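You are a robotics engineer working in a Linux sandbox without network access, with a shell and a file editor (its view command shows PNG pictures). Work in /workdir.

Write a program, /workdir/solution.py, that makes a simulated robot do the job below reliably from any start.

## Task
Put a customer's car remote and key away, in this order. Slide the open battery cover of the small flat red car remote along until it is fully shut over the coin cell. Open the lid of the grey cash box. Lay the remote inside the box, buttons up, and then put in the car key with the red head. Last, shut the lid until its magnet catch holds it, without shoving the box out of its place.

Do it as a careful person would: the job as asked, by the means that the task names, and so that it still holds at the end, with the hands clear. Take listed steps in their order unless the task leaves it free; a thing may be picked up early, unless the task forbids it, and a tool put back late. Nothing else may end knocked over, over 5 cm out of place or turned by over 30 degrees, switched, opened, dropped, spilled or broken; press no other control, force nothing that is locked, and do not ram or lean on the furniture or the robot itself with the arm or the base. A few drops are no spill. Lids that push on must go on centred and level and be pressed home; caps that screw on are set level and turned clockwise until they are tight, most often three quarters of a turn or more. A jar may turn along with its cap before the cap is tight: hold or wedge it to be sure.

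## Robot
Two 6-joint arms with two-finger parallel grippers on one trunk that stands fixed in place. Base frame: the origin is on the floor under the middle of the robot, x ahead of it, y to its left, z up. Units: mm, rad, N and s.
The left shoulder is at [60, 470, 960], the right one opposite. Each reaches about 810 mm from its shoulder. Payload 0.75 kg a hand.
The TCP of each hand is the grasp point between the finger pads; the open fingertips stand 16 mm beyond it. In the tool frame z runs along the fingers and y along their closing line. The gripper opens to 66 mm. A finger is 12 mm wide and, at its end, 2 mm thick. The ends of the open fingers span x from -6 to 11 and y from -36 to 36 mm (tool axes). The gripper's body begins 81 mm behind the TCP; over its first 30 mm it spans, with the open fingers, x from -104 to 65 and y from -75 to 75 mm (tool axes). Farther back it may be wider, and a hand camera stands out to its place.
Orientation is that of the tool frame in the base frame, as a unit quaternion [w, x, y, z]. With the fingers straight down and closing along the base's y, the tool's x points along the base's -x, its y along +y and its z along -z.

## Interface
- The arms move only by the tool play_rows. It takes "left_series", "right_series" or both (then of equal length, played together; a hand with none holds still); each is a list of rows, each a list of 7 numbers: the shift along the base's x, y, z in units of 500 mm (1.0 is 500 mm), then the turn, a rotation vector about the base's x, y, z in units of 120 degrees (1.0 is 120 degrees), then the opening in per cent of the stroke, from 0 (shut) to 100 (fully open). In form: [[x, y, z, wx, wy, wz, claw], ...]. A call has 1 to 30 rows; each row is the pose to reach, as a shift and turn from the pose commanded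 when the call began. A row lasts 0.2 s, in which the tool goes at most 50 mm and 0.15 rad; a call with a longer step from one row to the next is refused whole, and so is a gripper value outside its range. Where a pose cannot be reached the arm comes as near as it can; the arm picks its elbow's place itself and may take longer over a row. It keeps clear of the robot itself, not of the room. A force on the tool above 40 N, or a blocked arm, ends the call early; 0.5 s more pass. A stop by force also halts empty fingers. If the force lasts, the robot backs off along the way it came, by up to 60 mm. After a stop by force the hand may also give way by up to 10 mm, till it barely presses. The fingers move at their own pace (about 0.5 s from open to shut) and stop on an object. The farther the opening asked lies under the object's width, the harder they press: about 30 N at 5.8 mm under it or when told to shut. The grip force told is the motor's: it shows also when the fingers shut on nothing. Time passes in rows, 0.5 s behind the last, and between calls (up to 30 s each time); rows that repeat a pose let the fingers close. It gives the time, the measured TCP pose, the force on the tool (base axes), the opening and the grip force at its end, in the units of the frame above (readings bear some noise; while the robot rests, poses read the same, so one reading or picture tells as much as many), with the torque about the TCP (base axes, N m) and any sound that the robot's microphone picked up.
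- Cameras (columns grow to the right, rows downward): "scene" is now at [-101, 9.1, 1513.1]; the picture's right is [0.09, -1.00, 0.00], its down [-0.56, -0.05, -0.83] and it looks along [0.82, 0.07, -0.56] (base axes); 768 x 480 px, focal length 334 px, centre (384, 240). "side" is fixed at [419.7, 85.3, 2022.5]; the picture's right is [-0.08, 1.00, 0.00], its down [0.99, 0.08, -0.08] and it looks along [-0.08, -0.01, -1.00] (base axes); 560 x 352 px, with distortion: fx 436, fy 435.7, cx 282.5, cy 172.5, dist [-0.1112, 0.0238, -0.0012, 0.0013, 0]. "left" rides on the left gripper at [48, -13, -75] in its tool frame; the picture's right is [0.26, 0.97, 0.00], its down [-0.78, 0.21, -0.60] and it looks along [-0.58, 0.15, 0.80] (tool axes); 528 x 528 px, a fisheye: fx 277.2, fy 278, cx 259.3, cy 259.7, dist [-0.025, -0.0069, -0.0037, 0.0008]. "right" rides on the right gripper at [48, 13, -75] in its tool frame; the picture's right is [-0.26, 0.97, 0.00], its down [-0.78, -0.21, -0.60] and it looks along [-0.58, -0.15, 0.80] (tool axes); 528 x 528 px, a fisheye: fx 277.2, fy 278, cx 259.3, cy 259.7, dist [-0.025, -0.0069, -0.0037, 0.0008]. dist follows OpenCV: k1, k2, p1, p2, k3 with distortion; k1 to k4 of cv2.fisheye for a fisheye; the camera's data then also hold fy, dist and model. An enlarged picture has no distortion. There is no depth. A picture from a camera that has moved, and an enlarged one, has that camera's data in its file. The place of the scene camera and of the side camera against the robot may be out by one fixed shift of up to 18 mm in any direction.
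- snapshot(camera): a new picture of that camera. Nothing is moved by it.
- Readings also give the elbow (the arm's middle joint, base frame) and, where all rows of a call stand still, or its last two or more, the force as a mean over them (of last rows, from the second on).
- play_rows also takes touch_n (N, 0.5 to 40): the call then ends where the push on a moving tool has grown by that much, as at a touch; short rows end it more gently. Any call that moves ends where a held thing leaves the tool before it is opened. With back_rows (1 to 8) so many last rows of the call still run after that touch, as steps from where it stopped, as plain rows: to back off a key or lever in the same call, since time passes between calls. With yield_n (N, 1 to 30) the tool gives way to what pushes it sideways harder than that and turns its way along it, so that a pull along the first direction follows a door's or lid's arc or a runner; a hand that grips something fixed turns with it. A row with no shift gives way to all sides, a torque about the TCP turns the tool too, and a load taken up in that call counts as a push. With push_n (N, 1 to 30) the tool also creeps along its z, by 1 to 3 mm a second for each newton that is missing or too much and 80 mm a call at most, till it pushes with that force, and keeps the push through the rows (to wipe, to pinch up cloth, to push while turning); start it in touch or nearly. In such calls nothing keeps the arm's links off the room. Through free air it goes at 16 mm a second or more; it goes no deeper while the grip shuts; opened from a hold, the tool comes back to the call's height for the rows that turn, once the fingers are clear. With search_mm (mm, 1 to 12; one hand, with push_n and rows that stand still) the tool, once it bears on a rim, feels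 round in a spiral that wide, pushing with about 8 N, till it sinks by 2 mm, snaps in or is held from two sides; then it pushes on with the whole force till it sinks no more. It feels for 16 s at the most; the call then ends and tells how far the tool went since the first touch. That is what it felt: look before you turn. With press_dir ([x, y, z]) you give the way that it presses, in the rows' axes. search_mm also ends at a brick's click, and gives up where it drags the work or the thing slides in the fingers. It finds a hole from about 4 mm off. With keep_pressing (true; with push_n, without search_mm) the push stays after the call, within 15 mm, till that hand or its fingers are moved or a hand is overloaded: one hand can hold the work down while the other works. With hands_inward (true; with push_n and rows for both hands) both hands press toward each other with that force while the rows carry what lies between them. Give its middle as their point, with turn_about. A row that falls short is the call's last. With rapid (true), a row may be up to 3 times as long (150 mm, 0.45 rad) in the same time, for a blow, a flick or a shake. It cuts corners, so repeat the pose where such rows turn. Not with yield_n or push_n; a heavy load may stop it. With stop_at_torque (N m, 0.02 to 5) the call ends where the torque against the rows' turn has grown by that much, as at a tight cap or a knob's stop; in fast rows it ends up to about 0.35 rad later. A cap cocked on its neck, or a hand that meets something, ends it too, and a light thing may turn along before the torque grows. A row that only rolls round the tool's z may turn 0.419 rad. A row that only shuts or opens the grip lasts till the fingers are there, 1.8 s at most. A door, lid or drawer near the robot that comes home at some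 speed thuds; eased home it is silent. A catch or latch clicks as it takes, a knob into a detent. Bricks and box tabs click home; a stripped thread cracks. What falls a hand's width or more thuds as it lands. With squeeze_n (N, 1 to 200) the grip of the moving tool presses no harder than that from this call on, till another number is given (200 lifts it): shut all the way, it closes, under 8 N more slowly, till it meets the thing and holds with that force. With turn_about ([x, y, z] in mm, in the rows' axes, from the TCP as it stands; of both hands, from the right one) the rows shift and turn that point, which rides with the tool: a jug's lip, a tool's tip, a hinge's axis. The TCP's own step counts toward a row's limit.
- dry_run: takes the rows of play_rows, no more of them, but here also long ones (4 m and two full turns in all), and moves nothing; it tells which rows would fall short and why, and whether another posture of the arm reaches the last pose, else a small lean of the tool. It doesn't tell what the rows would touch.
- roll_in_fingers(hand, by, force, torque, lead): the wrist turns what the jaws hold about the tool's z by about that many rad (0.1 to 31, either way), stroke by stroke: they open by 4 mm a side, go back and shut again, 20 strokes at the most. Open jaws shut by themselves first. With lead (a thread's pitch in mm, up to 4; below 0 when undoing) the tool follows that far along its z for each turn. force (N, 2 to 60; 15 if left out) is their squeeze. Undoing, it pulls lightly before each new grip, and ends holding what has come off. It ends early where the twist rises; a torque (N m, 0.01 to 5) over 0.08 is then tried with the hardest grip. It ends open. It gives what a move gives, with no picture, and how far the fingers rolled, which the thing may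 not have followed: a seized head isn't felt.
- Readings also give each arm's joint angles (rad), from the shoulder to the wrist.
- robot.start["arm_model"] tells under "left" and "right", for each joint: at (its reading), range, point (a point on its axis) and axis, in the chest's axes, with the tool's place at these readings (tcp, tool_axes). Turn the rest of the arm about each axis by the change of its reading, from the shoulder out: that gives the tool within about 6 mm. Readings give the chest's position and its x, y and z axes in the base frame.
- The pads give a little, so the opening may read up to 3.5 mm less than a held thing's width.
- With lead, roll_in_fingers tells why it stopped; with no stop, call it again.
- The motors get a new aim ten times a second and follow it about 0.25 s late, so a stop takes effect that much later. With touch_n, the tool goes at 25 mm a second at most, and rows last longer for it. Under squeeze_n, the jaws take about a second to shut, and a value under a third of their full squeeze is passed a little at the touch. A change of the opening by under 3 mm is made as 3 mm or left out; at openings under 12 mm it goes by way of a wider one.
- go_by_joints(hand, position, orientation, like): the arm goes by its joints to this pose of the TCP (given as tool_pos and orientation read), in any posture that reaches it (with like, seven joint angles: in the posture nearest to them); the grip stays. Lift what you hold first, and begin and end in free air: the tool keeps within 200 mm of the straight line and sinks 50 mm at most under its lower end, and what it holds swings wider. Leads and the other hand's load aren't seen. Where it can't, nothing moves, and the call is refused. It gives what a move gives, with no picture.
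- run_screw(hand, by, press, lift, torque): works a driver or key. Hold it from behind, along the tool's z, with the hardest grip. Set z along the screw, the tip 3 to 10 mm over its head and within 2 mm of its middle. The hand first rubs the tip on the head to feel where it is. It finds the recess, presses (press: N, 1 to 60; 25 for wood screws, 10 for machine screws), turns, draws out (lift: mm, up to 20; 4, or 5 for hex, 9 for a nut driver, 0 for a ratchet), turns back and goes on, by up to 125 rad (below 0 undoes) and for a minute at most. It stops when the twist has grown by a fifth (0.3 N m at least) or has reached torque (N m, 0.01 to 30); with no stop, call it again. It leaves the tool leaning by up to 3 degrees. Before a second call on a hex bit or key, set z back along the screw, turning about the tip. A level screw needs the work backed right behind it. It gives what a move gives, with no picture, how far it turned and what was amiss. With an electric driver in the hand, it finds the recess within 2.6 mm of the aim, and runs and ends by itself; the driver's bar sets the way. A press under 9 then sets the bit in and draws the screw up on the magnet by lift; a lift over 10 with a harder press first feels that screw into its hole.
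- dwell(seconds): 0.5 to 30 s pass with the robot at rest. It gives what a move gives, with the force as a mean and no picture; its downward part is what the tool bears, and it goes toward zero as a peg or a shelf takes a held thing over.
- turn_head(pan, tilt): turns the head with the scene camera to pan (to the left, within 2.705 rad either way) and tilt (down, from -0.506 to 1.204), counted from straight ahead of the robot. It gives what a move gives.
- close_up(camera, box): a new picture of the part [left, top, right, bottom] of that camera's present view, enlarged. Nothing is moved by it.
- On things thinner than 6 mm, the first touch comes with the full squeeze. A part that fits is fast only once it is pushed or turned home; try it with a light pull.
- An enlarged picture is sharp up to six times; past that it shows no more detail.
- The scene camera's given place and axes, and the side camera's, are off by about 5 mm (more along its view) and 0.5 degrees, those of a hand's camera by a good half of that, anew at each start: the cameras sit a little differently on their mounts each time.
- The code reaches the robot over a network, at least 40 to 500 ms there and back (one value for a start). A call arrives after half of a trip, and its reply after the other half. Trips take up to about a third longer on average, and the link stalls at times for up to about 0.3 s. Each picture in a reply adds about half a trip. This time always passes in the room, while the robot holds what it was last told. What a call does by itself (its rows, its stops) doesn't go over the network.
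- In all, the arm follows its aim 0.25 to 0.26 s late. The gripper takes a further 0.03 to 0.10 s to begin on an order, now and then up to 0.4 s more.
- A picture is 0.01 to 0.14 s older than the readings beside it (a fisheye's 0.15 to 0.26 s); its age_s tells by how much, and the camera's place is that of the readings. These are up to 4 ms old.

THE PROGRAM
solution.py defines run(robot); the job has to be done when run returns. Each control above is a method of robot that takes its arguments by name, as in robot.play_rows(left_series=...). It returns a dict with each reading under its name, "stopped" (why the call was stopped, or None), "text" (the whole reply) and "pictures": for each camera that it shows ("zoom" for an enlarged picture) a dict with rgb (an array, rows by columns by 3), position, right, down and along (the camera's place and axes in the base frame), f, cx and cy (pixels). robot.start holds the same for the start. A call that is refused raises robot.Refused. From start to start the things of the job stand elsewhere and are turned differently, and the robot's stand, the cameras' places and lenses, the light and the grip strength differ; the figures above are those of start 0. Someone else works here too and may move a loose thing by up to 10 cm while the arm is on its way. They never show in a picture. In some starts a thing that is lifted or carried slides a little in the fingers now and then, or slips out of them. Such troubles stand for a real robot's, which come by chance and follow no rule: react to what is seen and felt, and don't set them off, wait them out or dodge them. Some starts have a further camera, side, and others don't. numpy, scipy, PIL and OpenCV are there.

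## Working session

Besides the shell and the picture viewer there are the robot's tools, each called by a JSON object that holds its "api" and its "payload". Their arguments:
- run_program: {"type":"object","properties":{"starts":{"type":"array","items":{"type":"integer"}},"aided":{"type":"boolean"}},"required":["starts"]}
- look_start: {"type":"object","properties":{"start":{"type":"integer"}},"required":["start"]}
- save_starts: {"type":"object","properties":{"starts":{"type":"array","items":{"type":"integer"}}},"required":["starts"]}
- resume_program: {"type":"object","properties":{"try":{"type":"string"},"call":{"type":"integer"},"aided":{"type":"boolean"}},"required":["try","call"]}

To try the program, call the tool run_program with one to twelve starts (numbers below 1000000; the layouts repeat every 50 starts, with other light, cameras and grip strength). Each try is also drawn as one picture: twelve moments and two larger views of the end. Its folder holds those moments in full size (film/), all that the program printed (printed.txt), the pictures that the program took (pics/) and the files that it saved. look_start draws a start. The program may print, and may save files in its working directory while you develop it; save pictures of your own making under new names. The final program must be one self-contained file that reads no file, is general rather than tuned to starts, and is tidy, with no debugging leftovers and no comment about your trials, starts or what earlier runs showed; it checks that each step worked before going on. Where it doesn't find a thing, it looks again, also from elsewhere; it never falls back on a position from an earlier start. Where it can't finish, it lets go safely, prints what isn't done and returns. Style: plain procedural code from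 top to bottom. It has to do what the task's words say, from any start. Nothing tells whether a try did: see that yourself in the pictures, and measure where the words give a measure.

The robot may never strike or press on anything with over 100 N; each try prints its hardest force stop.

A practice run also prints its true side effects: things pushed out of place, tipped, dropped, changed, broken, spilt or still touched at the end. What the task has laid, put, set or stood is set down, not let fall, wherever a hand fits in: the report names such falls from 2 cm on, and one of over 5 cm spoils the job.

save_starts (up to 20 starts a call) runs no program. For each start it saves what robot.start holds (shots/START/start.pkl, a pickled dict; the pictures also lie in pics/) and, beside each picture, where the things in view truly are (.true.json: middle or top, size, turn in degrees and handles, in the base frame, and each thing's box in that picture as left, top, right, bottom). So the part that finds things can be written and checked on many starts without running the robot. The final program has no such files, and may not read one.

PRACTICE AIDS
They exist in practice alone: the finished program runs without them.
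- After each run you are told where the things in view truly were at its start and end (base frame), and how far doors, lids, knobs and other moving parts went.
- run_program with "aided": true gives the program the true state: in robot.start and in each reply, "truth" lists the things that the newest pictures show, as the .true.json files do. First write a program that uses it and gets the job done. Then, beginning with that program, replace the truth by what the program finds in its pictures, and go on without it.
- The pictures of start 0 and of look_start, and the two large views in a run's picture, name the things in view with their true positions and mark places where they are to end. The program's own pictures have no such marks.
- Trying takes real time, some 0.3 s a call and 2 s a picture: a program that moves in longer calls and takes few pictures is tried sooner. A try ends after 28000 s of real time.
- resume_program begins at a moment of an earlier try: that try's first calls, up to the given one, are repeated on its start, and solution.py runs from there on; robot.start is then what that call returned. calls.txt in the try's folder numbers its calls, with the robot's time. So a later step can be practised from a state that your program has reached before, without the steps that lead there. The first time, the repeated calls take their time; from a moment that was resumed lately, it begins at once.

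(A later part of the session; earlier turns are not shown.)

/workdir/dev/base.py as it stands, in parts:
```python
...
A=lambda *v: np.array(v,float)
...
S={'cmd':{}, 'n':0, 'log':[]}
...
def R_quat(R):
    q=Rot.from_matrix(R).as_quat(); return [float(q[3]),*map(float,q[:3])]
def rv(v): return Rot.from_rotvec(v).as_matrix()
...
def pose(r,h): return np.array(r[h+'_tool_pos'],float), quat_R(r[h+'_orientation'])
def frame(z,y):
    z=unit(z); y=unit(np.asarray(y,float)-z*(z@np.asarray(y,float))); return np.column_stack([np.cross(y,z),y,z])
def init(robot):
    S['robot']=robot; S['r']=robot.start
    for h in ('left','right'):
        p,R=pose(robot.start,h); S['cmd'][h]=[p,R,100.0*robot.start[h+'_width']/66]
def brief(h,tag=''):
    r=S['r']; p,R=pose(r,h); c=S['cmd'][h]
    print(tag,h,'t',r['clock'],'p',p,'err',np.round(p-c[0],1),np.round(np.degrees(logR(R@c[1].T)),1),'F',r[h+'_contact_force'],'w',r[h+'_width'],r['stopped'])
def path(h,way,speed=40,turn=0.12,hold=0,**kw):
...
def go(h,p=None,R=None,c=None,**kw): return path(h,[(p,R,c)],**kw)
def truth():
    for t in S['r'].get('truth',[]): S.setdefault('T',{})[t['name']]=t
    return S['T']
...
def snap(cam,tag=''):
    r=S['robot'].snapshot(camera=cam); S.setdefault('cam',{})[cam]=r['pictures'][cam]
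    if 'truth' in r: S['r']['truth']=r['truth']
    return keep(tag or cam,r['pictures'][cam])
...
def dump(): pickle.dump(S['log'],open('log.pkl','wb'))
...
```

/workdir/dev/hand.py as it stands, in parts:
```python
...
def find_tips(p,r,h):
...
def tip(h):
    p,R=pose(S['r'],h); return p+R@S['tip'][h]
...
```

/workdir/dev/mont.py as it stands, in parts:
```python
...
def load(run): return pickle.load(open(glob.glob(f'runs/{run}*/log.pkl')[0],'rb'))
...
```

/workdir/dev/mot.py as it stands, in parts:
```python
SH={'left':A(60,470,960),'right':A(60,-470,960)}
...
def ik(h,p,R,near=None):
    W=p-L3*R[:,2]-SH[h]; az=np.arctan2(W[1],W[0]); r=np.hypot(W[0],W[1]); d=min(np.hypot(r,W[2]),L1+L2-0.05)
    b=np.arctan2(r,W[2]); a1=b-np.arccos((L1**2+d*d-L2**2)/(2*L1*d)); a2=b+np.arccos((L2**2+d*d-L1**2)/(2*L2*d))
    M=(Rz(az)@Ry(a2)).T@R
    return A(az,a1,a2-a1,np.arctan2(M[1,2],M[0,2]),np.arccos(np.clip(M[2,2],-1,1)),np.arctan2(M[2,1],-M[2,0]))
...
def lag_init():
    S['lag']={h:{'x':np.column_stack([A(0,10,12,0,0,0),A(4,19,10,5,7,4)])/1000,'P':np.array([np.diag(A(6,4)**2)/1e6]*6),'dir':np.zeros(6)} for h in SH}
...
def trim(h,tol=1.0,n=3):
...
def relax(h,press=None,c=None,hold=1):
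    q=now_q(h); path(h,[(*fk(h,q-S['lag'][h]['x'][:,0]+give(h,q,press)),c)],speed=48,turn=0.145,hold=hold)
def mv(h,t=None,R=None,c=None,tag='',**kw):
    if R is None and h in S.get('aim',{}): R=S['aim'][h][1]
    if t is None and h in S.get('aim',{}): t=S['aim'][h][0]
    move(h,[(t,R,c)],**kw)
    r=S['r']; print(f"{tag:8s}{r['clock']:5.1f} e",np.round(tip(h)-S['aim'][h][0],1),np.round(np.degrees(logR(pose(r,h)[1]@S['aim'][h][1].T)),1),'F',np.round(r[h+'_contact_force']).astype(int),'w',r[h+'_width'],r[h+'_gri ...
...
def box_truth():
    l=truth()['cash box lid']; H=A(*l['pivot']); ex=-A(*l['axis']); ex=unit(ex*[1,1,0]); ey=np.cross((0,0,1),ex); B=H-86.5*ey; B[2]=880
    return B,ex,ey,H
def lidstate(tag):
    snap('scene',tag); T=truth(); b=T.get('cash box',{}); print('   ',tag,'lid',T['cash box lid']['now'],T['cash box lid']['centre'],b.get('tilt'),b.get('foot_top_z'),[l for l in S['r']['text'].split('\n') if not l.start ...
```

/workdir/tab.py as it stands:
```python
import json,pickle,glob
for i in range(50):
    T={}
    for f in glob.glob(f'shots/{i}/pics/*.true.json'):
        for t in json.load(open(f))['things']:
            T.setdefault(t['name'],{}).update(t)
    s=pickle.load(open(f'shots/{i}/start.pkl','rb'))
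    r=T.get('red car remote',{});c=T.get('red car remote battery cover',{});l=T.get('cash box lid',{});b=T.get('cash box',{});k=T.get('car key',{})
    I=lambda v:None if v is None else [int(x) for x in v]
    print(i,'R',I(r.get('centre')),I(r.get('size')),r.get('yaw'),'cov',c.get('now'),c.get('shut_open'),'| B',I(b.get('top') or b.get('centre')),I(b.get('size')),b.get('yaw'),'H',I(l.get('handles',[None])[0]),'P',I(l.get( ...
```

```bash
cd /workdir; cat dev/e8.py; cat dev/e7.py; python3 tab.py | head -60; cat shots/0/pics/*scene.true.json | head -150
```

```text
def run(robot):
    init(robot); lag_init(); T=truth()
    for g in SH: find_tips(robot.start['pictures'][g],robot.start,g)
    S['r']=robot.turn_head(pan=0.0,tilt=0.8)
    B,ex,ey,H=box_truth(); best=None
    for h in SH:
        for b in np.radians(np.arange(-50,51,10)):
            for s in (1,-1):
                R=frame(ex*np.sin(b)+A(0,0,-np.cos(b)),s*ey); d=reach(h,B+A(0,0,150),R); q=ik(h,B+A(0,0,100),R)
                cost=max(0,d-520)+abs(b)*30+abs(q[5])*10+100*(R[2,0]>0.3)
                if best is None or cost<best[0]: best=(cost,h,R,d)
    _,h,R,d=best; print(h,d)
    mv(h,B+A(0,0,150),R); mv(h,B+A(0,0,100),c=50,speed=10)
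    mv(h,B+A(0,0,80),speed=3,press=A(0,0,-3),tag='touch'); relax(h,A(0,0,-2),0,hold=4); print(S['r'][h+'_width'],S['r'][h+'_grip_force'],tip(h)-B)
    t0=tip(h)
    def tor():
        q=now_q(h); c=S['cmd'][h]; return np.round((q-ik(h,c[0],c[1]))*1000)
    mv(h,t0+A(0,0,25),speed=2,press=A(0,0,8),tag='up',hold=2); print(tor(),S['r'][h+'_mean force']); a=lidstate('up')
    if a<1:
        p=S['cmd'][h][0]
        for d in (20,-25,-10):
            go(h,S['cmd'][h][0]+A(0,0,d),speed=3,hold=2); print(d,tip(h)[2]-t0[2],tor(),S['r'][h+'_mean force'],S['r'][h+'_wrist_torque'])
        lidstate('x')
    mv(h,t0,speed=2,free=False); lidstate('down')
    go(h,c=40,hold=2)
    mv(h,tip(h)+A(0,0,20))
    for d in (20,-25,-10):
        go(h,S['cmd'][h][0]+A(0,0,d),speed=3,hold=2); print(d,tip(h)[2]-t0[2],tor(),S['r'][h+'_mean force'],S['r'][h+'_wrist_torque'])
    mv(h,tip(h)-60*S['aim'][h][1][:,2],c=100)
    dump()
def run(robot):
    init(robot); lag_init(); T=truth(); h='right'
    for g in SH: find_tips(robot.start['pictures'][g],robot.start,g)
    l=T['cash box lid']; H=A(*l['pivot']); ey=unit((H-A(*l['handles'][0]))*[1,1,0]); ex=np.cross(ey,(0,0,1)); B=H-86.5*ey; B[2]=880
    a=ex if ex[1]>0 else -ex
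    R=frame(a*0.6+A(0,0,-1),-ey if ey[0]<0 else ey)
    mv(h,B+A(0,0,150),R); trim(h); snap(h,'box0')
    mv(h,B+A(0,0,110),c=50,speed=15); trim(h); snap(h,'box1')
    mv(h,B+A(0,0,92),speed=8); trim(h); 
    mv(h,B+A(0,0,80),speed=3,press=A(0,0,-3),tag='touch'); relax(h,A(0,0,-2),0,hold=4); print(S['r'][h+'_width'],S['r'][h+'_grip_force'],tip(h)-B); snap(h,'grip')
    t0=tip(h)
    for f in (4,8,12,16,20,24):
        mv(h,t0+A(0,0,2),speed=1,press=A(0,0,f),tag='pull%d'%f,hold=2); snap('scene','pull%d'%f); T=truth(); print('   ',T['cash box lid']['now'],T['cash box lid']['centre'],T['cash box']['tilt'],T['cash box']['foot_top_z'])
        if T['cash box lid']['now']>2 or T['cash box lid']['centre'][2]>962: break
    if T['cash box lid']['now']>2:
        def arc(a): return H+rv(-ex*np.radians(a))@(t0-H)
        for a in (25,45):
            mv(h,arc(a),rv(-ex*np.radians(a*0.6))@R,speed=4,free=False,tag='arc%d'%a); snap('scene','arc%d'%a); tr('cash box lid','cash box')
    else: mv(h,t0,speed=2,free=False)
    go(h,c=40,hold=6); snap('scene','let');tr('cash box lid','cash box'); print([l for l in S['r']['text'].split('\n') if not l.startswith(('left','right','chest','head'))])
    mv(h,tip(h)-60*S['aim'][h][1][:,2],c=100); print(S['lag'][h]['x'].T*1000)
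    dump()
0 R [389, -65, 886] [40, 80, 13] 150.0 cov 24.0 [0.0, 24.0] | B [503, 108, 884] [229, 147] 5.0 H [510, 21, 940] P [496, 194, 934] [0.0, 105.0] | K [543, 272, 883] [78, 26, 7] 143.0 True
1 R [335, -191, 886] [40, 80, 13] 139.0 cov 24.0 [0.0, 24.0] | B [438, -17, 906] [250, 168, 53] -10.0 H [423, -103, 940] P [453, 68, 934] [0.0, 105.0] | K [311, 208, 883] [78, 26, 7] -104.0 True
2 R [362, -206, 886] [40, 80, 13] -51.0 cov 24.0 [0.0, 24.0] | B [421, -7, 884] [229, 147] -144.0 H [369, 63, 940] P [472, -76, 934] [0.0, 105.0] | K [369, 221, 883] [78, 26, 7] 24.0 True
3 R [380, -100, 886] [40, 80, 13] 90.0 cov 24.0 [0.0, 24.0] | B None None None H [369, 43, 940] P [520, 127, 934] [0.0, 105.0] | K [398, 298, 883] [78, 26, 7] -87.0 True
4 R [398, -169, 886] [40, 80, 13] 153.0 cov 24.0 [0.0, 24.0] | B [413, 16, 884] [229, 147] -20.0 H [383, -66, 940] P [443, 97, 934] [0.0, 105.0] | K [501, 225, 883] [78, 26, 7] 71.0 True
5 R [363, -194, 886] [40, 80, 13] -102.0 cov 24.0 [0.0, 24.0] | B [422, 30, 884] [229, 147] 139.0 H [479, 96, 940] P [366, -35, 934] [0.0, 105.0] | K [510, 230, 883] [78, 26, 7] 87.0 True
6 R [446, -147, 886] [40, 80, 13] -84.0 cov 24.0 [0.0, 24.0] | B None None None H [433, 80, 940] P [606, 80, 934] [0.0, 105.0] | K [399, 161, 883] [78, 26, 7] 99.0 True
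7 R [392, -149, 886] [40, 80, 13] 70.0 cov 24.0 [0.0, 24.0] | B None None None H [357, 50, 940] P [528, 18, 934] [0.0, 105.0] | K [623, 297, 883] [78, 26, 7] -78.0 True
8 R [465, -132, 886] [40, 80, 13] 28.0 cov 24.0 [0.0, 24.0] | B None None None H [517, -35, 940] P [529, 138, 934] [0.0, 105.0] | K [507, 280, 883] [78, 26, 7] 106.0 True
9 R [334, -114, 886] [40, 80, 13] 73.0 cov 24.0 [0.0, 24.0] | B None None None H [433, 30, 940] P [606, 30, 934] [0.0, 105.0] | K [479, 245, 883] [78, 26, 7] -80.0 True
10 R [380, -250, 886] [40, 80, 13] 90.0 cov 24.0 [0.0, 24.0] | B [433, -70, 906] [250, 168, 53] 73.0 H [516, -96, 940] P [351, -45, 934] [0.0, 105.0] | K [347, 289, 883] [78, 26, 7] -47.0 True
11 R [446, -191, 886] [40, 80, 13] 62.0 cov 24.0 [0.0, 24.0] | B [468, 7, 906] [250, 168, 53] 5.0 H [475, -80, 940] P [461, 93, 934] [0.0, 105.0] | K [328, 173, 883] [78, 26, 7] 53.0 True
12 R [439, -136, 886] [40, 80, 13] 122.0 cov 24.0 [0.0, 24.0] | B None None None H [433, 80, 940] P [606, 80, 934] [0.0, 105.0] | K [381, 175, 883] [78, 26, 7] -3.0 True
13 R [351, -132, 886] [40, 80, 13] 133.0 cov 24.0 [0.0, 24.0] | B [436, 74, 884] [250, 168, 53] 156.0 H [472, 153, 940] P [401, -4, 934] [0.0, 105.0] | K [368, 342, 883] [78, 26, 7] -127.0 True
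14 R [402, -252, 886] [40, 80, 13] 21.0 cov 24.0 [0.0, 24.0] | B None None None H [451, 8, 940] P [470, 179, 934] [0.0, 105.0] | K [422, 243, 883] [78, 26, 7] 8.0 True
15 R [481, -189, 886] [40, 80, 13] 60.0 cov 24.0 [0.0, 24.0] | B None None None H [482, 116, 940] P [510, -55, 934] [0.0, 105.0] | K [648, 223, 883] [78, 26, 7] -180.0 True
16 R [363, -124, 886] [40, 80, 13] 82.0 cov 24.0 [0.0, 24.0] | B None None None H [428, 19, 940] P [484, 182, 934] [0.0, 105.0] | K [383, 279, 883] [78, 26, 7] -28.0 True
17 R [395, -94, 886] [40, 80, 13] -26.0 cov 24.0 [0.0, 24.0] | B None None None H [428, 8, 940] P [493, 169, 934] [0.0, 105.0] | K [352, 274, 883] [78, 26, 7] 63.0 True
18 R [434, -101, 886] [40, 80, 13] 163.0 cov 24.0 [0.0, 24.0] | B [487, 125, 906] [250, 168, 53] 101.0 H [572, 142, 940] P [403, 108, 934] [0.0, 105.0] | K [365, 454, 883] [78, 26, 7] -68.0 True
19 R [326, -21, 886] [40, 80, 13] 178.0 cov 24.0 [0.0, 24.0] | B None None None H [540, 36, 940] P [367, 30, 934] [0.0, 105.0] | K [561, 278, 883] [78, 26, 7] -80.0 True
20 R [380, -150, 886] [40, 80, 13] 90.0 cov 24.0 [0.0, 24.0] | B None None None H [350, -27, 940] P [473, 95, 934] [0.0, 105.0] | K [587, 314, 883] [78, 26, 7] 95.0 True
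21 R [379, -48, 886] [40, 80, 13] -44.0 cov 24.0 [0.0, 24.0] | B None None None H [433, 80, 940] P [606, 80, 934] [0.0, 105.0] | K [394, 149, 883] [78, 26, 7] 91.0 True
22 R [407, -131, 886] [40, 80, 13] -21.0 cov 24.0 [0.0, 24.0] | B [420, 159, 906] [250, 168, 53] -131.0 H [355, 216, 940] P [485, 102, 934] [0.0, 105.0] | K [358, 338, 883] [78, 26, 7] -1.0 True
23 R [348, -106, 886] [40, 80, 13] 71.0 cov 24.0 [0.0, 24.0] | B [469, 91, 906] [250, 168, 53] 83.0 H [555, 80, 940] P [384, 102, 934] [0.0, 105.0] | K [589, 322, 883] [78, 26, 7] -10.0 True
24 R [354, -209, 886] [40, 80, 13] -134.0 cov 24.0 [0.0, 24.0] | B [520, -120, 906] [250, 168, 53] -90.0 H [433, -120, 940] P [606, -120, 934] [0.0, 105.0] | K [387, 83, 883] [78, 26, 7] -179.0 True
25 R [406, -155, 886] [40, 80, 13] -148.0 cov 24.0 [0.0, 24.0] | B None None None H [395, 152, 940] P [421, -19, 934] [0.0, 105.0] | K [434, 342, 883] [78, 26, 7] -92.0 True
26 R [380, -150, 886] [40, 80, 13] 90.0 cov 24.0 [0.0, 24.0] | B None None None H [344, 50, 940] P [511, 4, 934] [0.0, 105.0] | K [426, 325, 883] [78, 26, 7] -107.0 True
27 R [412, -144, 886] [40, 80, 13] 53.0 cov 24.0 [0.0, 24.0] | B None None None H [568, 43, 940] P [399, 82, 934] [0.0, 105.0] | K [600, 266, 883] [78, 26, 7] 65.0 True
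28 R [337, -108, 886] [40, 80, 13] -132.0 cov 24.0 [0.0, 24.0] | B [415, 81, 884] [250, 168, 53] -8.0 H [403, -5, 940] P [427, 166, 934] [0.0, 105.0] | K [361, 311, 883] [78, 26, 7] -8.0 True
29 R [321, -13, 886] [40, 80, 13] -171.0 cov 24.0 [0.0, 24.0] | B None None None H [574, 44, 940] P [401, 29, 934] [0.0, 105.0] | K [422, 322, 883] [78, 26, 7] -58.0 True
30 R [501, -125, 886] [40, 80, 13] -90.0 cov 24.0 [0.0, 24.0] | B None None None H [487, 112, 940] P [523, -57, 934] [0.0, 105.0] | K [527, 308, 883] [78, 26, 7] 26.0 True
31 R [422, -82, 886] [40, 80, 13] -112.0 cov 24.0 [0.0, 24.0] | B None None None H [563, 94, 940] P [390, 100, 934] [0.0, 105.0] | K [344, 342, 883] [78, 26, 7] 114.0 True
32 R [333, -178, 886] [40, 80, 13] -87.0 cov 24.0 [0.0, 24.0] | B None None None H [373, 87, 940] P [499, -32, 934] [0.0, 105.0] | K [589, 269, 883] [78, 26, 7] -24.0 True
33 R [388, -133, 886] [40, 80, 13] 130.0 cov 24.0 [0.0, 24.0] | B None None None H [386, 83, 940] P [557, 57, 934] [0.0, 105.0] | K [545, 301, 883] [78, 26, 7] -124.0 True
34 R [420, -249, 886] [40, 80, 13] 127.0 cov 24.0 [0.0, 24.0] | B [456, -13, 906] [250, 168, 53] 3.0 H [460, -100, 940] P [452, 73, 934] [0.0, 105.0] | K [426, 224, 883] [78, 26, 7] -4.0 True
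35 R [374, -109, 886] [40, 80, 13] -102.0 cov 24.0 [0.0, 24.0] | B None None None H [433, -20, 940] P [606, -20, 934] [0.0, 105.0] | K [558, 229, 883] [78, 26, 7] -58.0 True
36 R [337, -207, 886] [40, 80, 13] 109.0 cov 24.0 [0.0, 24.0] | B None None None H [376, 129, 940] P [430, -36, 934] [0.0, 105.0] | K [405, 252, 883] [78, 26, 7] -171.0 True
37 R [338, -179, 886] [40, 80, 13] 149.0 cov 24.0 [0.0, 24.0] | B None None None H [396, -9, 940] P [569, -25, 934] [0.0, 105.0] | K [425, 216, 883] [78, 26, 7] 102.0 True
38 R [384, -209, 886] [40, 80, 13] -161.0 cov 24.0 [0.0, 24.0] | B [445, -31, 906] [250, 168, 53] -167.0 H [426, 54, 940] P [464, -115, 934] [0.0, 105.0] | K [346, 129, 883] [78, 26, 7] -140.0 True
39 R [444, -233, 886] [40, 80, 13] -76.0 cov 24.0 [0.0, 24.0] | B None None None H [455, 112, 940] P [431, -59, 934] [0.0, 105.0] | K [563, 211, 883] [78, 26, 7] -39.0 True
40 R [366, -109, 886] [40, 80, 13] 74.0 cov 24.0 [0.0, 24.0] | B None None None H [433, 80, 940] P [606, 80, 934] [0.0, 105.0] | K [529, 293, 883] [78, 26, 7] -81.0 True
41 R [380, -150, 886] [40, 80, 13] 90.0 cov 24.0 [0.0, 24.0] | B None None None H [475, 67, 940] P [455, -104, 934] [0.0, 105.0] | K [449, 197, 883] [78, 26, 7] 44.0 True
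42 R [413, -160, 886] [40, 80, 13] 168.0 cov 24.0 [0.0, 24.0] | B None None None H [416, 91, 940] P [569, 12, 934] [0.0, 105.0] | K [533, 294, 883] [78, 26, 7] -41.0 True
43 R [453, -207, 886] [40, 80, 13] 92.0 cov 24.0 [0.0, 24.0] | B None None None H [366, -65, 940] P [495, 50, 934] [0.0, 105.0] | K [524, 225, 883] [78, 26, 7] -133.0 True
44 R [465, -209, 886] [40, 80, 13] -90.0 cov 24.0 [0.0, 24.0] | B None None None H [446, -121, 940] P [480, 48, 934] [0.0, 105.0] | K [630, 276, 883] [78, 26, 7] -151.0 True
45 R [427, -155, 886] [40, 80, 13] 10.0 cov 24.0 [0.0, 24.0] | B None None None H [433, 80, 940] P [606, 80, 934] [0.0, 105.0] | K [353, 216, 883] [78, 26, 7] -58.0 True
46 R [347, -252, 886] [40, 80, 13] -120.0 cov 24.0 [0.0, 24.0] | B [455, -86, 884] [250, 168, 53] -169.0 H [439, 0, 940] P [471, -171, 934] [0.0, 105.0] | K [529, 216, 883] [78, 26, 7] -39.0 True
47 R [351, -24, 886] [40, 80, 13] -94.0 cov 24.0 [0.0, 24.0] | B None None None H [428, 25, 940] P [601, 17, 934] [0.0, 105.0] | K [571, 343, 883] [78, 26, 7] -110.0 True
48 R [411, -159, 886] [40, 80, 13] -110.0 cov 24.0 [0.0, 24.0] | B [482, 37, 884] [229, 147] -109.0 H [399, 65, 940] P [564, 10, 934] [0.0, 105.0] | K [487, 352, 883] [78, 26, 7] 149.0 True
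49 R [385, -36, 886] [40, 80, 13] 95.0 cov 24.0 [0.0, 24.0] | B [494, 168, 906] [250, 168, 53] 88.0 H [581, 165, 940] P [408, 171, 934] [0.0, 105.0] | K [464, 370, 883] [78, 26, 7] 143.0 True
{"time_s": 0.0, "things": [{"name": "red car remote battery cover", "centre": [390.0, -64.0, 894.0], "handles": [[386.0, -70.0, 895.0]], "moves": "slides", "axis": [0.51, 0.86, 0.0], "now": 24.0, "shut_open": [0.0, 24.0], "box": [427, 346, 444, 360]}, {"name": "cash box lid", "centre": [503.0, 106.0, 956.0], "handles": [[510.0, 21.0, 940.0]], "moves": "turns", "axis": [-1.0, -0.08, 0.0], "pivot": [496.0, 194.0, 934.0], "now": -0.0, "shut_open": [0.0, 105.0], "box": [324, 261, 403, 340]}, {"name": "red car remote", "centre": [389.0, -65.0, 886.0], "size": [40.0, 80.0, 13.0], "yaw": 150.0, "tilt": 0, "foot_top_z": [880.0, 893.0], "box": [416, 340, 456, 371]}, {"name": "cash box", "top": [503.0, 108.0, 884.0], "size": [229.0, 147.0], "yaw": 5.0}, {"name": "car key", "centre": [543.0, 272.0, 883.0], "size": [78.0, 26.0, 7.0], "yaw": 143.0, "tilt": 0, "foot_top_z": [880.0, 887.0], "box": [295, 289, 321, 306]}, {"name": "blister pack", "centre": [501.0, 479.0, 884.0], "size": [70.0, 110.0, 9.0], "yaw": -88.0, "tilt": 0, "foot_top_z": [880.0, 889.0], "box": [203, 290, 247, 321]}, {"name": "blister pack", "centre": [500.0, 569.0, 884.0], "size": [70.0, 110.0, 9.0], "yaw": -87.0, "tilt": 0, "foot_top_z": [880.0, 889.0], "box": [169, 288, 215, 319]}, {"name": "blister pack", "centre": [501.0, 659.0, 884.0], "size": [70.0, 110.0, 9.0], "yaw": -91.0, "tilt": 0, "foot_top_z": [880.0, 889.0], "box": [135, 285, 185, 316]}, {"name": "battery pack", "centre": [570.0, -570.0, 906.0], "size": [74.0, 110.0, 52.0], "yaw": -82.0, "tilt": 0, "foot_top_z": [880.0, 932.0], "box": [604, 288, 662, 330]}, {"name":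 "access card", "centre": [547.0, -322.0, 883.0], "size": [85.0, 54.0, 1.0], "yaw": -91.0, "tilt": 0, "foot_top_z": [883.0, 884.0], "box": [514, 304, 553, 322]}, {"name": "battery pack", "centre": [560.0, -680.0, 906.0], "size": [74.0, 110.0, 52.0], "yaw": -95.0, "tilt": 0, "foot_top_z": [880.0, 932.0], "box": [651, 293, 710, 338]}, {"name": "card tray", "centre": [580.0, -270.0, 886.0], "size": [220.0, 140.0, 12.0], "yaw": -90.0, "tilt": 0, "foot_top_z": [880.0, 892.0], "box": [466, 281, 561, 326]}, {"name": "access card", "centre": [613.0, -322.0, 883.0], "size": [85.0, 54.0, 1.0], "yaw": -89.0, "tilt": 0, "foot_top_z": [883.0, 884.0], "box": [509, 288, 545, 303]}, {"name": "access card", "centre": [547.0, -218.0, 883.0], "size": [85.0, 54.0, 1.0], "yaw": -91.0, "tilt": 0, "foot_top_z": [883.0, 884.0], "box": [475, 301, 511, 319]}]}
```

View /workdir/start0/pics/000_scene.png

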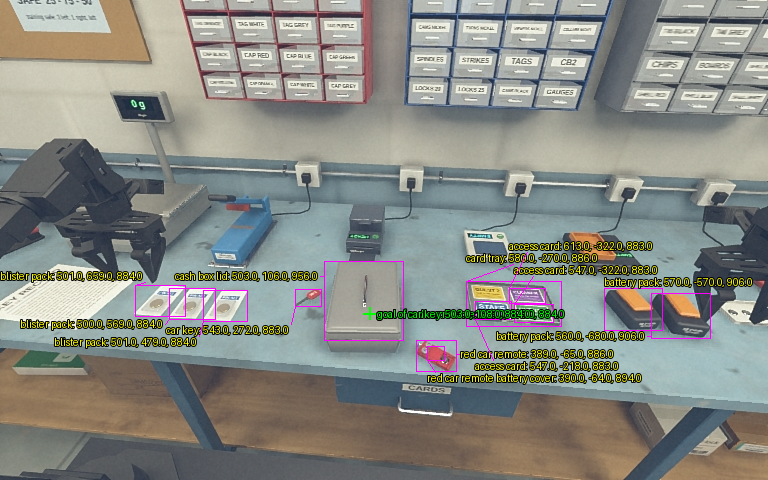

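```bash
cd /workdir; cat dev/mont.py; for d in runs/00[5-9]* runs/01*; do python3 - <<E
import pickle,os
f='$d/log.pkl'
if os.path.exists(f):
    L=pickle.load(open(f,'rb')); print('$d',[t for t,p,r in L])
E
done; ls runs/014_start4; cat runs/014_start4/printed.txt
```

```text
import sys,pickle,numpy as np,cv2,glob
def mont(ims,cols=2,w=None,out='v/m.png'):
    H=max(i.shape[0] for i in ims);W=max(i.shape[1] for i in ims)
    if w: 
        ims=[cv2.resize(i,None,fx=w/W,fy=w/W,interpolation=cv2.INTER_AREA) for i in ims];H=max(i.shape[0] for i in ims);W=max(i.shape[1] for i in ims)
    rows=-(-len(ims)//cols); M=np.zeros((rows*H,cols*W,3),np.uint8)
    for k,i in enumerate(ims): M[k//cols*H:k//cols*H+i.shape[0],k%cols*W:k%cols*W+i.shape[1]]=i
    cv2.imwrite(out,M[...,::-1])
def load(run): return pickle.load(open(glob.glob(f'runs/{run}*/log.pkl')[0],'rb'))
if __name__=='__main__':
    L=load(sys.argv[1]); tags=sys.argv[2].split(','); cols=int(sys.argv[3]); w=int(sys.argv[4]) if len(sys.argv)>4 else None
    ims=[]
    for t,p,r in L:
        if any(t==g or (g.endswith('*') and t.startswith(g[:-1])) for g in tags):
            i=np.ascontiguousarray(p['rgb']).copy(); cv2.putText(i,t,(5,20),0,0.7,(255,255,0),2); ims.append(i)
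    mont(ims,cols,w)
runs/006_start6 ['scene', 'side', 'side_rem', 'side_box', 'side_key', 'scene_box', 'hand1', 'hand2', 'hand3', 'open', 'hand4', 'shut', 'hand5', 'r150', 'r80', 'r30', 'rz']
runs/007_start6 ['scene', 's_rem', 's_box', 's_bar', 'low', 'lowz', 'front', 'frontz', 'end', 'endz', 'barz', 'm0', 'm1', 'm2', 'm3', 'm4', 'm5', 'm6', 'm7', 'm8', 'm9', 'm10', 'm11', 'm12', 'm13', 'm14', 'm15', 'm16', 'm17', 'm18', 'm19']
runs/008_start6 ['a', 'b', 'c', 'd0', 'd1', 'd2', 'd3', 'e', 'ez']
runs/009_start4 ['a', 'b', 'c', 'd', 'p0', 'p1', 'p2', 'p60', 'p50', 'p42', 'p35', 'e', 'ez']
runs/009_start6 ['a', 'b', 'c', 'd', 'd12', 'd20', 'd28', 'e', 'ez']
runs/011_start6 ['a', 'b', 'c', 'd', 'p0', 'p1', 'p2', 'p60', 'p52', 'p46', 'p40', 'e', 'ez', 'box0', 'box1', 'box2', 'box3']
runs/012_start10 ['box0', 'box1', 'grip', 'arc10', 'arc25', 'arc40', 'let']
runs/013_start10 ['box0', 'box1', 'grip', 'pull4', 'pull8', 'pull12', 'pull16', 'let']
runs/014_start4 ['up', 'x', 'down']
calls.txt
film
film.png
log.pkl
pics
printed.txt
solution.py
tips left [ 1.74 -1.86 18.99] 1.0
tips right [ 2.43  0.09 17.61] 0.9642857142857143
left 520.503590971286
          6.2 e [-0.5 -2.9 -1.8] [ 0.1 -0.4 -0.2] F [-9 16 -5] w 66.0 0.1 
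          8.1 e [ 1.5  2.6 -2.4] [ 0.2 -0.1  0.4] F [ 2 -3  6] w 33.1 0.1 
touch    10.2 e [0.8 1.  5. ] [ 0.2 -0.3 -0.1] F [ 0  0 14] w 33.5 1.1 
7.8 32.8 [ 1.9   1.42 84.77]
up       15.5 e [  0.2  -0.9 -10.7] [ 0.8  0.6 -0.3] F [  3  -4 -23] w 7.7 32.6 
[ -5.  84.  36.   2.  -3. -14.] [2.3, -4.36, -24.13]
    up lid 0.2 [412.0, 9.0, 970.0] 6 [880.0, 960.0] []
20 34.460792100603044 [ -5.  88.  26.  -1.   5. -11.] [2.71, -4.71, -23.43] [-0.2, -0.15, -0.15]
-25 19.816583910460736 [-5. 79. 12. -3. 10. -7.] [13.43, -26.05, -9.59] [0.4, 0.38, 0.28]
-10 12.976675519328069 [-4. 73. 14. -3.  8. -5.] [12.81, -24.33, -9.41] [0.34, 0.26, 0.23]
    x lid 0.2 [412.0, 9.0, 968.0] 6 [879.0, 957.0] []
         25.5 e [ 1.  -1.7  0.7] [-0.1 -0.2 -0.1] F [  3 -11  11] w 7.7 33.6 
    down lid -0.0 [413.0, 9.0, 956.0] 0 [880.0, 933.0] []
         29.1 e [ 0.5  1.5 -0.6] [0.1 0.6 0.3] F [ -2   1 -10] w 26.6 0.1 
20 39.94765882857621 [ -5.  37.  19.  10.  -6. -12.] [-0.94, 1.17, -8.55] [-0.28, -0.22, -0.16]
-25 28.228536679562012 [-4. 25. -1.  7.  5. -5.] [7.09, -14.21, 3.99] [0.28, 0.22, 0.21]
-10 21.680232833324112 [-3. 17.  2.  5.  3. -4.] [5.69, -10.83, 4.42] [0.31, 0.2, 0.2]
         37.8 e [ 1.3 -0.3  3.4] [-0.5 -0.3 -0. ] F [  9 -15   2] w 66.0 0.1 
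```

```bash
cd /workdir; python3 dev/mont.py 007 'lowz,frontz,endz,barz,front,s_box' 3 600
```

```text
(no output)
```

View /workdir/v/m.png

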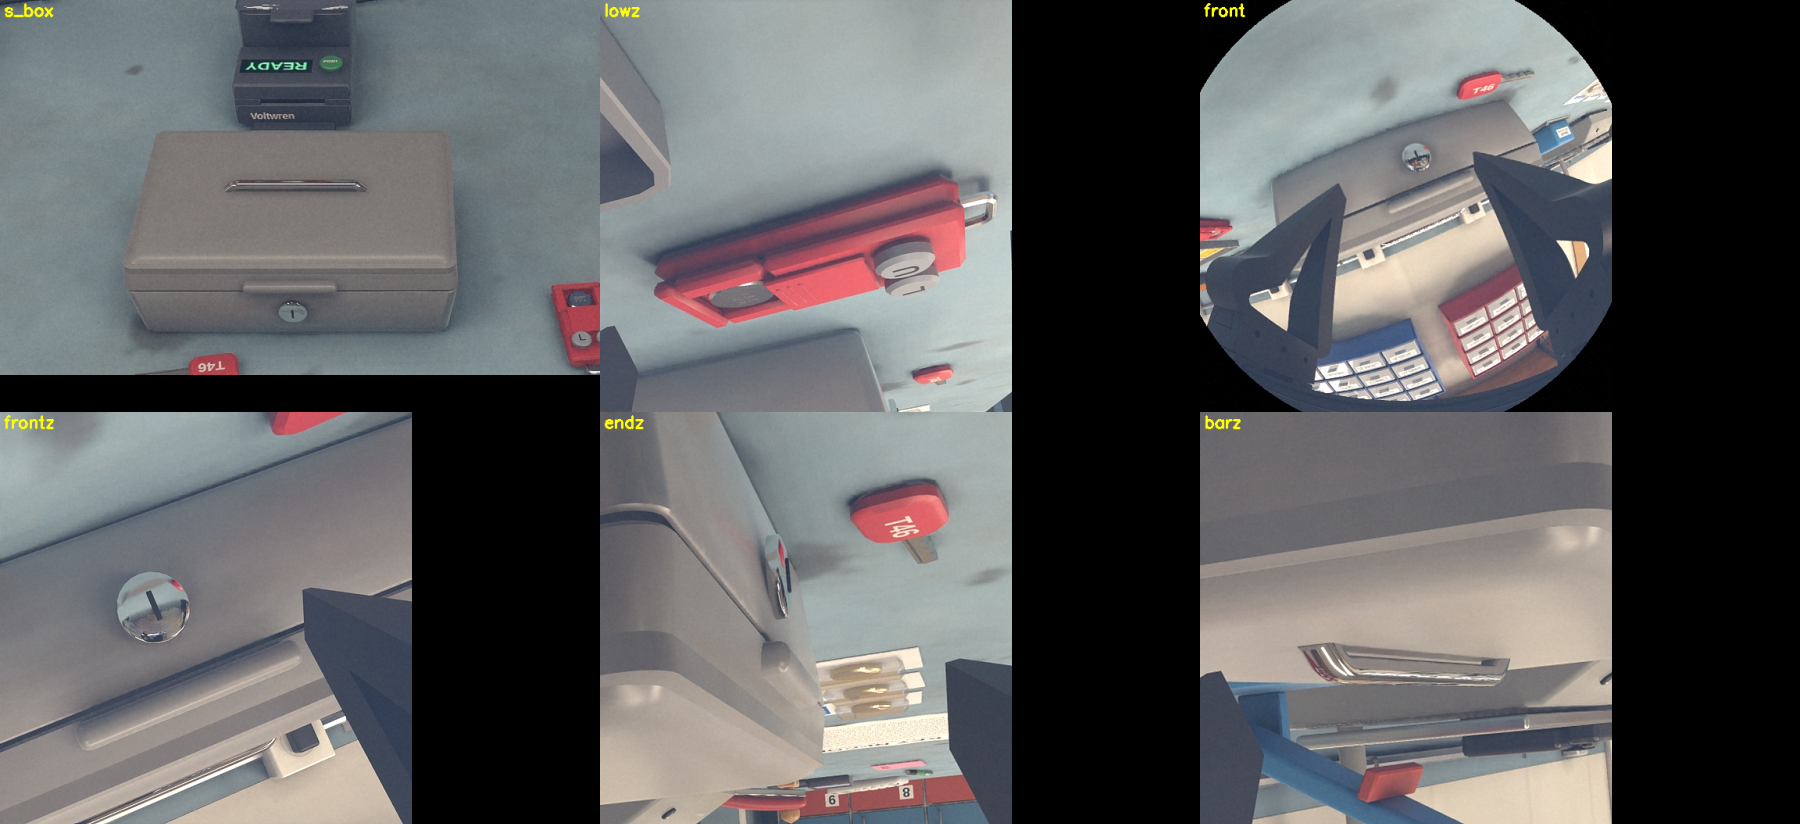

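```bash
cd /workdir; cat > dev/e9.py <<'E'
def run(robot):
    init(robot); lag_init(); T=truth()
    for g in SH: find_tips(robot.start['pictures'][g],robot.start,g)
    S['r']=robot.turn_head(pan=0.1,tilt=0.8)
    B,ex,ey,H=box_truth(); ez=A(0,0,1); W=lambda x,y,z:B+x*ex+y*ey+z*ez
    h='left'; g='right'
    t=np.radians(20); a=np.radians(15)
    z=np.cos(t)*(np.cos(a)*ey+np.sin(a)*ex)-np.sin(t)*ez
    best=None
    for s in (1,-1):
        R=frame(z,s*ez); q=ik(h,W(-20,-84,60),R); print(s,q)
        if best is None or abs(q[5])<best[0]: best=(abs(q[5]),R)
    R=best[1]; up=R[:,1]*np.sign(R[2,1])
    r=robot.go_by_joints(hand=h,position=list(W(-20,-170,170)),orientation=R_quat(R)); S['r']=r; S['cmd'][h]=[W(-20,-170,170),R,100]; brief(h)
    low=W(-20,-85,50)
    mv(h,low+20*up-40*z,R,c=60); trim(h); snap(h,'a')
    mv(h,low+20*up-10*z,speed=6); snap(h,'b')
    mv(h,low+20*up+1*z,speed=3,free=False,tag='in'); snap(h,'c'); lidstate('in')
    relax(h,None,0,hold=5); print(S['r'][h+'_width'],S['r'][h+'_grip_force'],tip(h)-B); snap(h,'d'); lidstate('grip')
    t0=tip(h)
    for d in (4,8,14):
        mv(h,t0+d*ez,speed=2,press=6*ez-3*ey,tag='up',hold=2); print(S['r'].get(h+'_mean force')); an=lidstate('up%d'%d)
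        if an>2: break
    if an<2:
        mv(h,t0,speed=2,free=False); lidstate('down')
        t=np.radians(30); a=np.radians(-35)
        z2=np.cos(t)*(np.cos(a)*ey+np.sin(a)*ex)-np.sin(t)*ez
        R2=frame(z2,np.cross(z2,ez)); 
        if R2[2,0]>0: R2=frame(z2,-np.cross(z2,ez))
        print(ik(g,W(90,-84,30),R2))
        r=robot.go_by_joints(hand=g,position=list(W(130,-170,150)),orientation=R_quat(R2)); S['r']=r; S['cmd'][g]=[W(130,-170,150),R2,100]; brief(g)
        mv(g,W(90,-100,35),R2,c=0); trim(g)
        mv(g,W(90,-84,33),speed=3,press=8*ey,tag='wall'); lidstate('wall')
        mv(g,W(90,-84,28),speed=2,press=10*ey-5*ez,tag='wall'); lidstate('wall')
        for f in (6,10,14,18,22):
            mv(h,t0+3*ez,speed=1,press=f*ez-5*ey,tag='up',hold=2); print(S['r'].get(h+'_mean force'),S['r'][g+'_contact_force'],tip(g)-B); an=lidstate('f%d'%f)
            if an>2: break
    if an>2:
        def arc(a): return H+rv(-ex*np.radians(a))@(t0-H)
        for a in (15,30):
            mv(h,arc(a),rv(-ex*np.radians(a*0.7))@R,speed=4,free=False,tag='arc%d'%a,hold=2); print(S['r'].get(h+'_mean force')); lidstate('arc')
    go(h,c=70,hold=4); mv(h,tip(h)-50*pose(S['r'],h)[1][:,2],free=False,hold=6); lidstate('let')
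    dump()
E
cat dev/base.py dev/fit.py dev/hand.py dev/mot.py dev/e9.py > solution.py
```

```text
(no output)
```

{"api": "run_program", "payload": {"starts": [6], "aided": true}}

```text
start 6: the program ran to its end; ended at 74 s after 48 calls; force stops 0; side effects: none; picture: runs/015_start6/film.png
truly, at the start (base frame, mm): red car remote battery cover middle [445.0, -147.0, 894.0], slid to 24.0 (shut 0.0, open 24.0); cash box lid middle [518.0, 80.0, 956.0], turned to -0.0 degrees (shut 0.0, open 105.0); red car remote middle [446.0, -147.0, 886.0], turned -84.0 degrees; car key middle [399.0, 161.0, 883.0], turned 99.0 degrees; blister pack middle [451.0, 429.0, 884.0], turned -88.0 degrees; blister pack middle [450.0, 519.0, 884.0], turned -87.0 degrees; blister pack middle [451.0, 609.0, 884.0], turned -91.0 degrees; access card middle [497.0, -372.0, 883.0], turned -91.0 degrees; battery pack middle [520.0, -620.0, 906.0], turned -82.0 degrees; card tray middle [530.0, -320.0, 886.0], turned -90.0 degrees; access card middle [563.0, -372.0, 883.0], turned -89.0 degrees; access card middle [497.0, -268.0, 883.0], turned -91.0 degrees; battery pack middle [510.0, -730.0, 906.0], turned -95.0 degrees; red car remote unlock button middle [423.0, -159.0, 896.0], slid to -0.0 (shut 0.0, open 2.0); access card middle [563.0, -268.0, 883.0], turned -90.0 degrees; red car remote lock button middle [421.0, -140.0, 896.0], slid to -0.0 (shut 0.0, open 2.0)
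truly, at the end (base frame, mm): red car remote battery cover middle [445.0, -147.0, 894.0], slid to 24.0 (shut 0.0, open 24.0); cash box lid middle [528.0, 80.0, 956.0], turned to -0.0 degrees (shut 0.0, open 105.0); red car remote middle [446.0, -147.0, 886.0], turned -84.0 degrees; car key middle [399.0, 161.0, 883.0], turned 99.0 degrees; red car remote lock button middle [421.0, -140.0, 896.0], slid to -0.0 (shut 0.0, open 2.0); cash box middle [530.0, 80.0, 907.0], turned -87.0 degrees; electronics bench cards drawer middle [426.0, -100.0, 758.0], slid to 0.0 (shut 0.0, open 330.0); access card middle [497.0, -268.0, 883.0], turned -91.0 degrees; access card middle [563.0, -268.0, 883.0], turned -90.0 degrees; card tray middle [530.0, -320.0, 886.0], turned -90.0 degrees; label printer print button middle [735.0, 64.0, 933.0], slid to -0.0 (shut 0.0, open 2.0); access card middle [497.0, -372.0, 883.0], turned -91.0 degrees; blister pack middle [451.0, 429.0, 884.0], turned -88.0 degrees; label printer middle [750.0, 100.0, 922.0], turned -90.0 degrees; access card middle [563.0, -372.0, 883.0], turned -89.0 degrees; label printer lid middle [820.0, 100.0, 970.0], turned to -0.0 degrees (shut 0.0, open 100.0)
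truly, parts that move: red car remote battery cover slides from 0 (shut) to 24 (open) mm: 24 at the start, 24 to 24 on the way, 24 at the end; cash box lid turns from 0 (shut) to 105 (open) degrees: -0 at the start, -0 to -0 on the way, -0 at the end; red car remote unlock button slides from 0 (shut) to 2 (open) mm: -0 at the start, -0 to -0 on the way, -0 at the end; red car remote lock button slides from 0 (shut) to 2 (open) mm: -0 at the start, -0 to -0 on the way, -0 at the end; electronics bench cards drawer slides from 0 (shut) to 330 (open) mm: 0 at the start, 0 to 0 on the way, 0 at the end; label printer print button slides from 0 (shut) to 2 (open) mm: -0 at the start, -0 to -0 on the way, -0 at the end; label printer lid turns from 0 (shut) to 100 (open) degrees: -0 at the start, -0 to -0 on the way, -0 at the end
 0 [880.0, 933.0] []
up       15.9 e [-0.4 -4.2 13.1] [-0.6 -1.4 -0.7] F [ 2 -1 -8] w 0.0 18.3 
[1.52, -0.14, -8.84]
    up4 lid -0.0 [520.0, 80.0, 956.0] 0 [880.0, 933.0] []
up       18.1 e [-0.5 -3.6  9.3] [-0.1 -1.6 -0.6] F [ 1 -3  1] w 0.0 18.1 
[-0.54, 0.54, 0.77]
    up8 lid -0.0 [520.0, 80.0, 956.0] 0 [880.0, 933.0] []
up       19.8 e [-1.6 -3.3 12.6] [-0.3 -1.8 -0.7] F [ 1 -1 -9] w 0.0 18.3 
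[-0.1, -1.97, -8.69]
    up14 lid -0.0 [520.0, 80.0, 956.0] 0 [880.0, 933.0] []
         23.5 e [ 0.   1.5 -1. ] [ 0.2 -0.1  0.1] F [-2  1  5] w 0.0 18.4 
    down lid -0.0 [520.0, 80.0, 956.0] 0 [880.0, 933.0] []
[ 1.    0.69  1.55 -1.89  0.35  2.1 ]
 right t 25.9 p [ 351.4  -51.3 1029. ] err [ 1.9 -1.3 -1. ] [-0.2  0.2 -0.7] F [0.1, 1.0, 5.9] w 66.0 None
         27.9 e [ 1.7  1.9 -2.2] [-0.1  0.5  0.1] F [ -8 -11   4] w 0.0 17.8 
   trim [-0.6 -1.1 -5.6] [  4.  -9.  13. -21.  10.  21.] [  1.   9.   6. -20.   5.  17.]
   trim [-0.2 -0.  -1.9] [ -1.  -9.  -6.  20.  -5. -17.] [  2.   4.   2. -15.   6.  14.]
   trim [ 0.1 -0.3 -0.7] [ -2.  -4.  -2.  15.  -6. -14.] [ -1.   0.  -1.   9.  -4. -10.]
wall     33.4 e [12.8 -8.8  2.5] [-0.1 -1.2 -2.1] F [-11 -10   2] w 0.0 18.4 
    wall lid -0.0 [524.0, 80.0, 956.0] 0 [880.0, 933.0] []
wall     36.1 e [ 16.2 -15.4 -10.2] [-1.1 -0.4 -3.1] F [0 2 4] w 0.0 17.8 
    wall lid -0.0 [528.0, 80.0, 956.0] 0 [880.0, 933.0] []
up       38.6 e [-2.3 -5.9 13. ] [-0.6 -1.5 -1. ] F [ 0  0 -9] w 0.0 18.4 
[0.49, -0.06, -9.03] [-0.3, 0.4, 4.8] [ -68.78 -105.58   16.61]
    f6 lid -0.0 [528.0, 80.0, 956.0] 0 [880.0, 933.0] []
up       42.7 e [-1.1 -6.7 18. ] [-0.8 -2.6 -1. ] F [-1  0  0] w 0.0 18.0 
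[-1.81, -0.41, -1.26] [-0.1, -0.6, 3.5] [ -69.26 -106.03   15.3 ]
    f10 lid -0.0 [528.0, 80.0, 956.0] 0 [880.0, 933.0] []
up       47.8 e [ 0.2 -6.1 34.2] [-1.5 -4.2 -0.8] F [-4  4  0] w 0.0 18.1 
[-4.01, 4.92, -0.25] [-1.7, -1.5, 3.3] [ -69.81 -106.11   13.93]
    f14 lid -0.0 [528.0, 80.0, 956.0] 0 [880.0, 933.0] []
up       56.4 e [ 1.9 -6.7 52.9] [-3.  -6.3 -0.5] F [-3  4  3] w 0.0 17.6 
[-3.17, 3.66, 3.59] [-0.7, -1.7, 2.2] [ -70.14 -106.01   12.29]
    f18 lid -0.0 [528.0, 80.0, 956.0] 0 [880.0, 933.0] []
up       69.7 e [ 2.9 -6.8 66. ] [-3.6 -7.9 -0.3] F [-1  1  4] w 0.0 18.2 
[-2.18, 2.0, 3.73] [-1.5, -1.1, 2.8] [ -70.75 -105.93   10.86]
    f22 lid -0.0 [528.0, 80.0, 956.0] 0 [880.0, 933.0] []
         73.9 e [ 0.4 -0.2 -1.6] [-0.1  0.2 -0.2] F [  6 -13  -3] w 45.6 0.1 
    let lid -0.0 [528.0, 80.0, 956.0] 0 [880.0, 933.0] []
```

```bash
cd /workdir; head -30 runs/015_start6/printed.txt; python3 dev/mont.py 015 'a,b,c,d' 4
```

```text
tips left [ 1.44  1.11 21.42] 0.9523809523809523
tips right [-0.43  1.55 15.05] 0.9642857142857143
1 [-1.03  0.56  1.79  1.91  0.76 -0.78]
-1 [-1.03  0.56  1.79  1.91  0.76  2.36]
 left t 3.6 p [ 350.9  102.1 1048.3] err [ 1.4  2.1 -1.7] [0.2 0.5 0.7] F [-0.7, -0.1, 4.9] w 66.0 None
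          5.2 e [ 0.2 -1.3 -6.4] [ 0.4  0.8 -0.1] F [ 0 -3  4] w 40.0 0.0 
   trim [-1.1 -1.   2.2] [ -2. -13.   4.   5.   9.  -1.] [-4. -3.  2.  6.  4. -3.]
   trim [ 2.  -0.6  3.7] [ 4.  3. -2. -6. -4.  3.] [  3.  -2. -10.  -8.   1.   6.]
   trim [ 0.9 -0.4  1. ] [-3.  2. 10.  8. -1. -6.] [ 1.  1. -3.  3.  1. -0.]
         10.7 e [-0.6  0.3 -0.4] [ 0.1 -0.2  0.1] F [-7  9  4] w 40.0 0.0 
in       12.3 e [-0.1 -0.9 -0. ] [-0.2  0.1  0.1] F [-7 10  3] w 40.0 0.1 
    in lid -0.0 [518.0, 80.0, 956.0] 0 [880.0, 933.0] []
0.0 18.2 [-77.62  16.54  68.83]
    grip lid -0.0 [520.0, 80.0, 956.0] 0 [880.0, 933.0] []
up       15.9 e [-0.4 -4.2 13.1] [-0.6 -1.4 -0.7] F [ 2 -1 -8] w 0.0 18.3 
[1.52, -0.14, -8.84]
    up4 lid -0.0 [520.0, 80.0, 956.0] 0 [880.0, 933.0] []
up       18.1 e [-0.5 -3.6  9.3] [-0.1 -1.6 -0.6] F [ 1 -3  1] w 0.0 18.1 
[-0.54, 0.54, 0.77]
    up8 lid -0.0 [520.0, 80.0, 956.0] 0 [880.0, 933.0] []
up       19.8 e [-1.6 -3.3 12.6] [-0.3 -1.8 -0.7] F [ 1 -1 -9] w 0.0 18.3 
[-0.1, -1.97, -8.69]
    up14 lid -0.0 [520.0, 80.0, 956.0] 0 [880.0, 933.0] []
         23.5 e [ 0.   1.5 -1. ] [ 0.2 -0.1  0.1] F [-2  1  5] w 0.0 18.4 
    down lid -0.0 [520.0, 80.0, 956.0] 0 [880.0, 933.0] []
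[ 1.    0.69  1.55 -1.89  0.35  2.1 ]
 right t 25.9 p [ 351.4  -51.3 1029. ] err [ 1.9 -1.3 -1. ] [-0.2  0.2 -0.7] F [0.1, 1.0, 5.9] w 66.0 None
         27.9 e [ 1.7  1.9 -2.2] [-0.1  0.5  0.1] F [ -8 -11   4] w 0.0 17.8 
   trim [-0.6 -1.1 -5.6] [  4.  -9.  13. -21.  10.  21.] [  1.   9.   6. -20.   5.  17.]
   trim [-0.2 -0.  -1.9] [ -1.  -9.  -6.  20.  -5. -17.] [  2.   4.   2. -15.   6.  14.]
```

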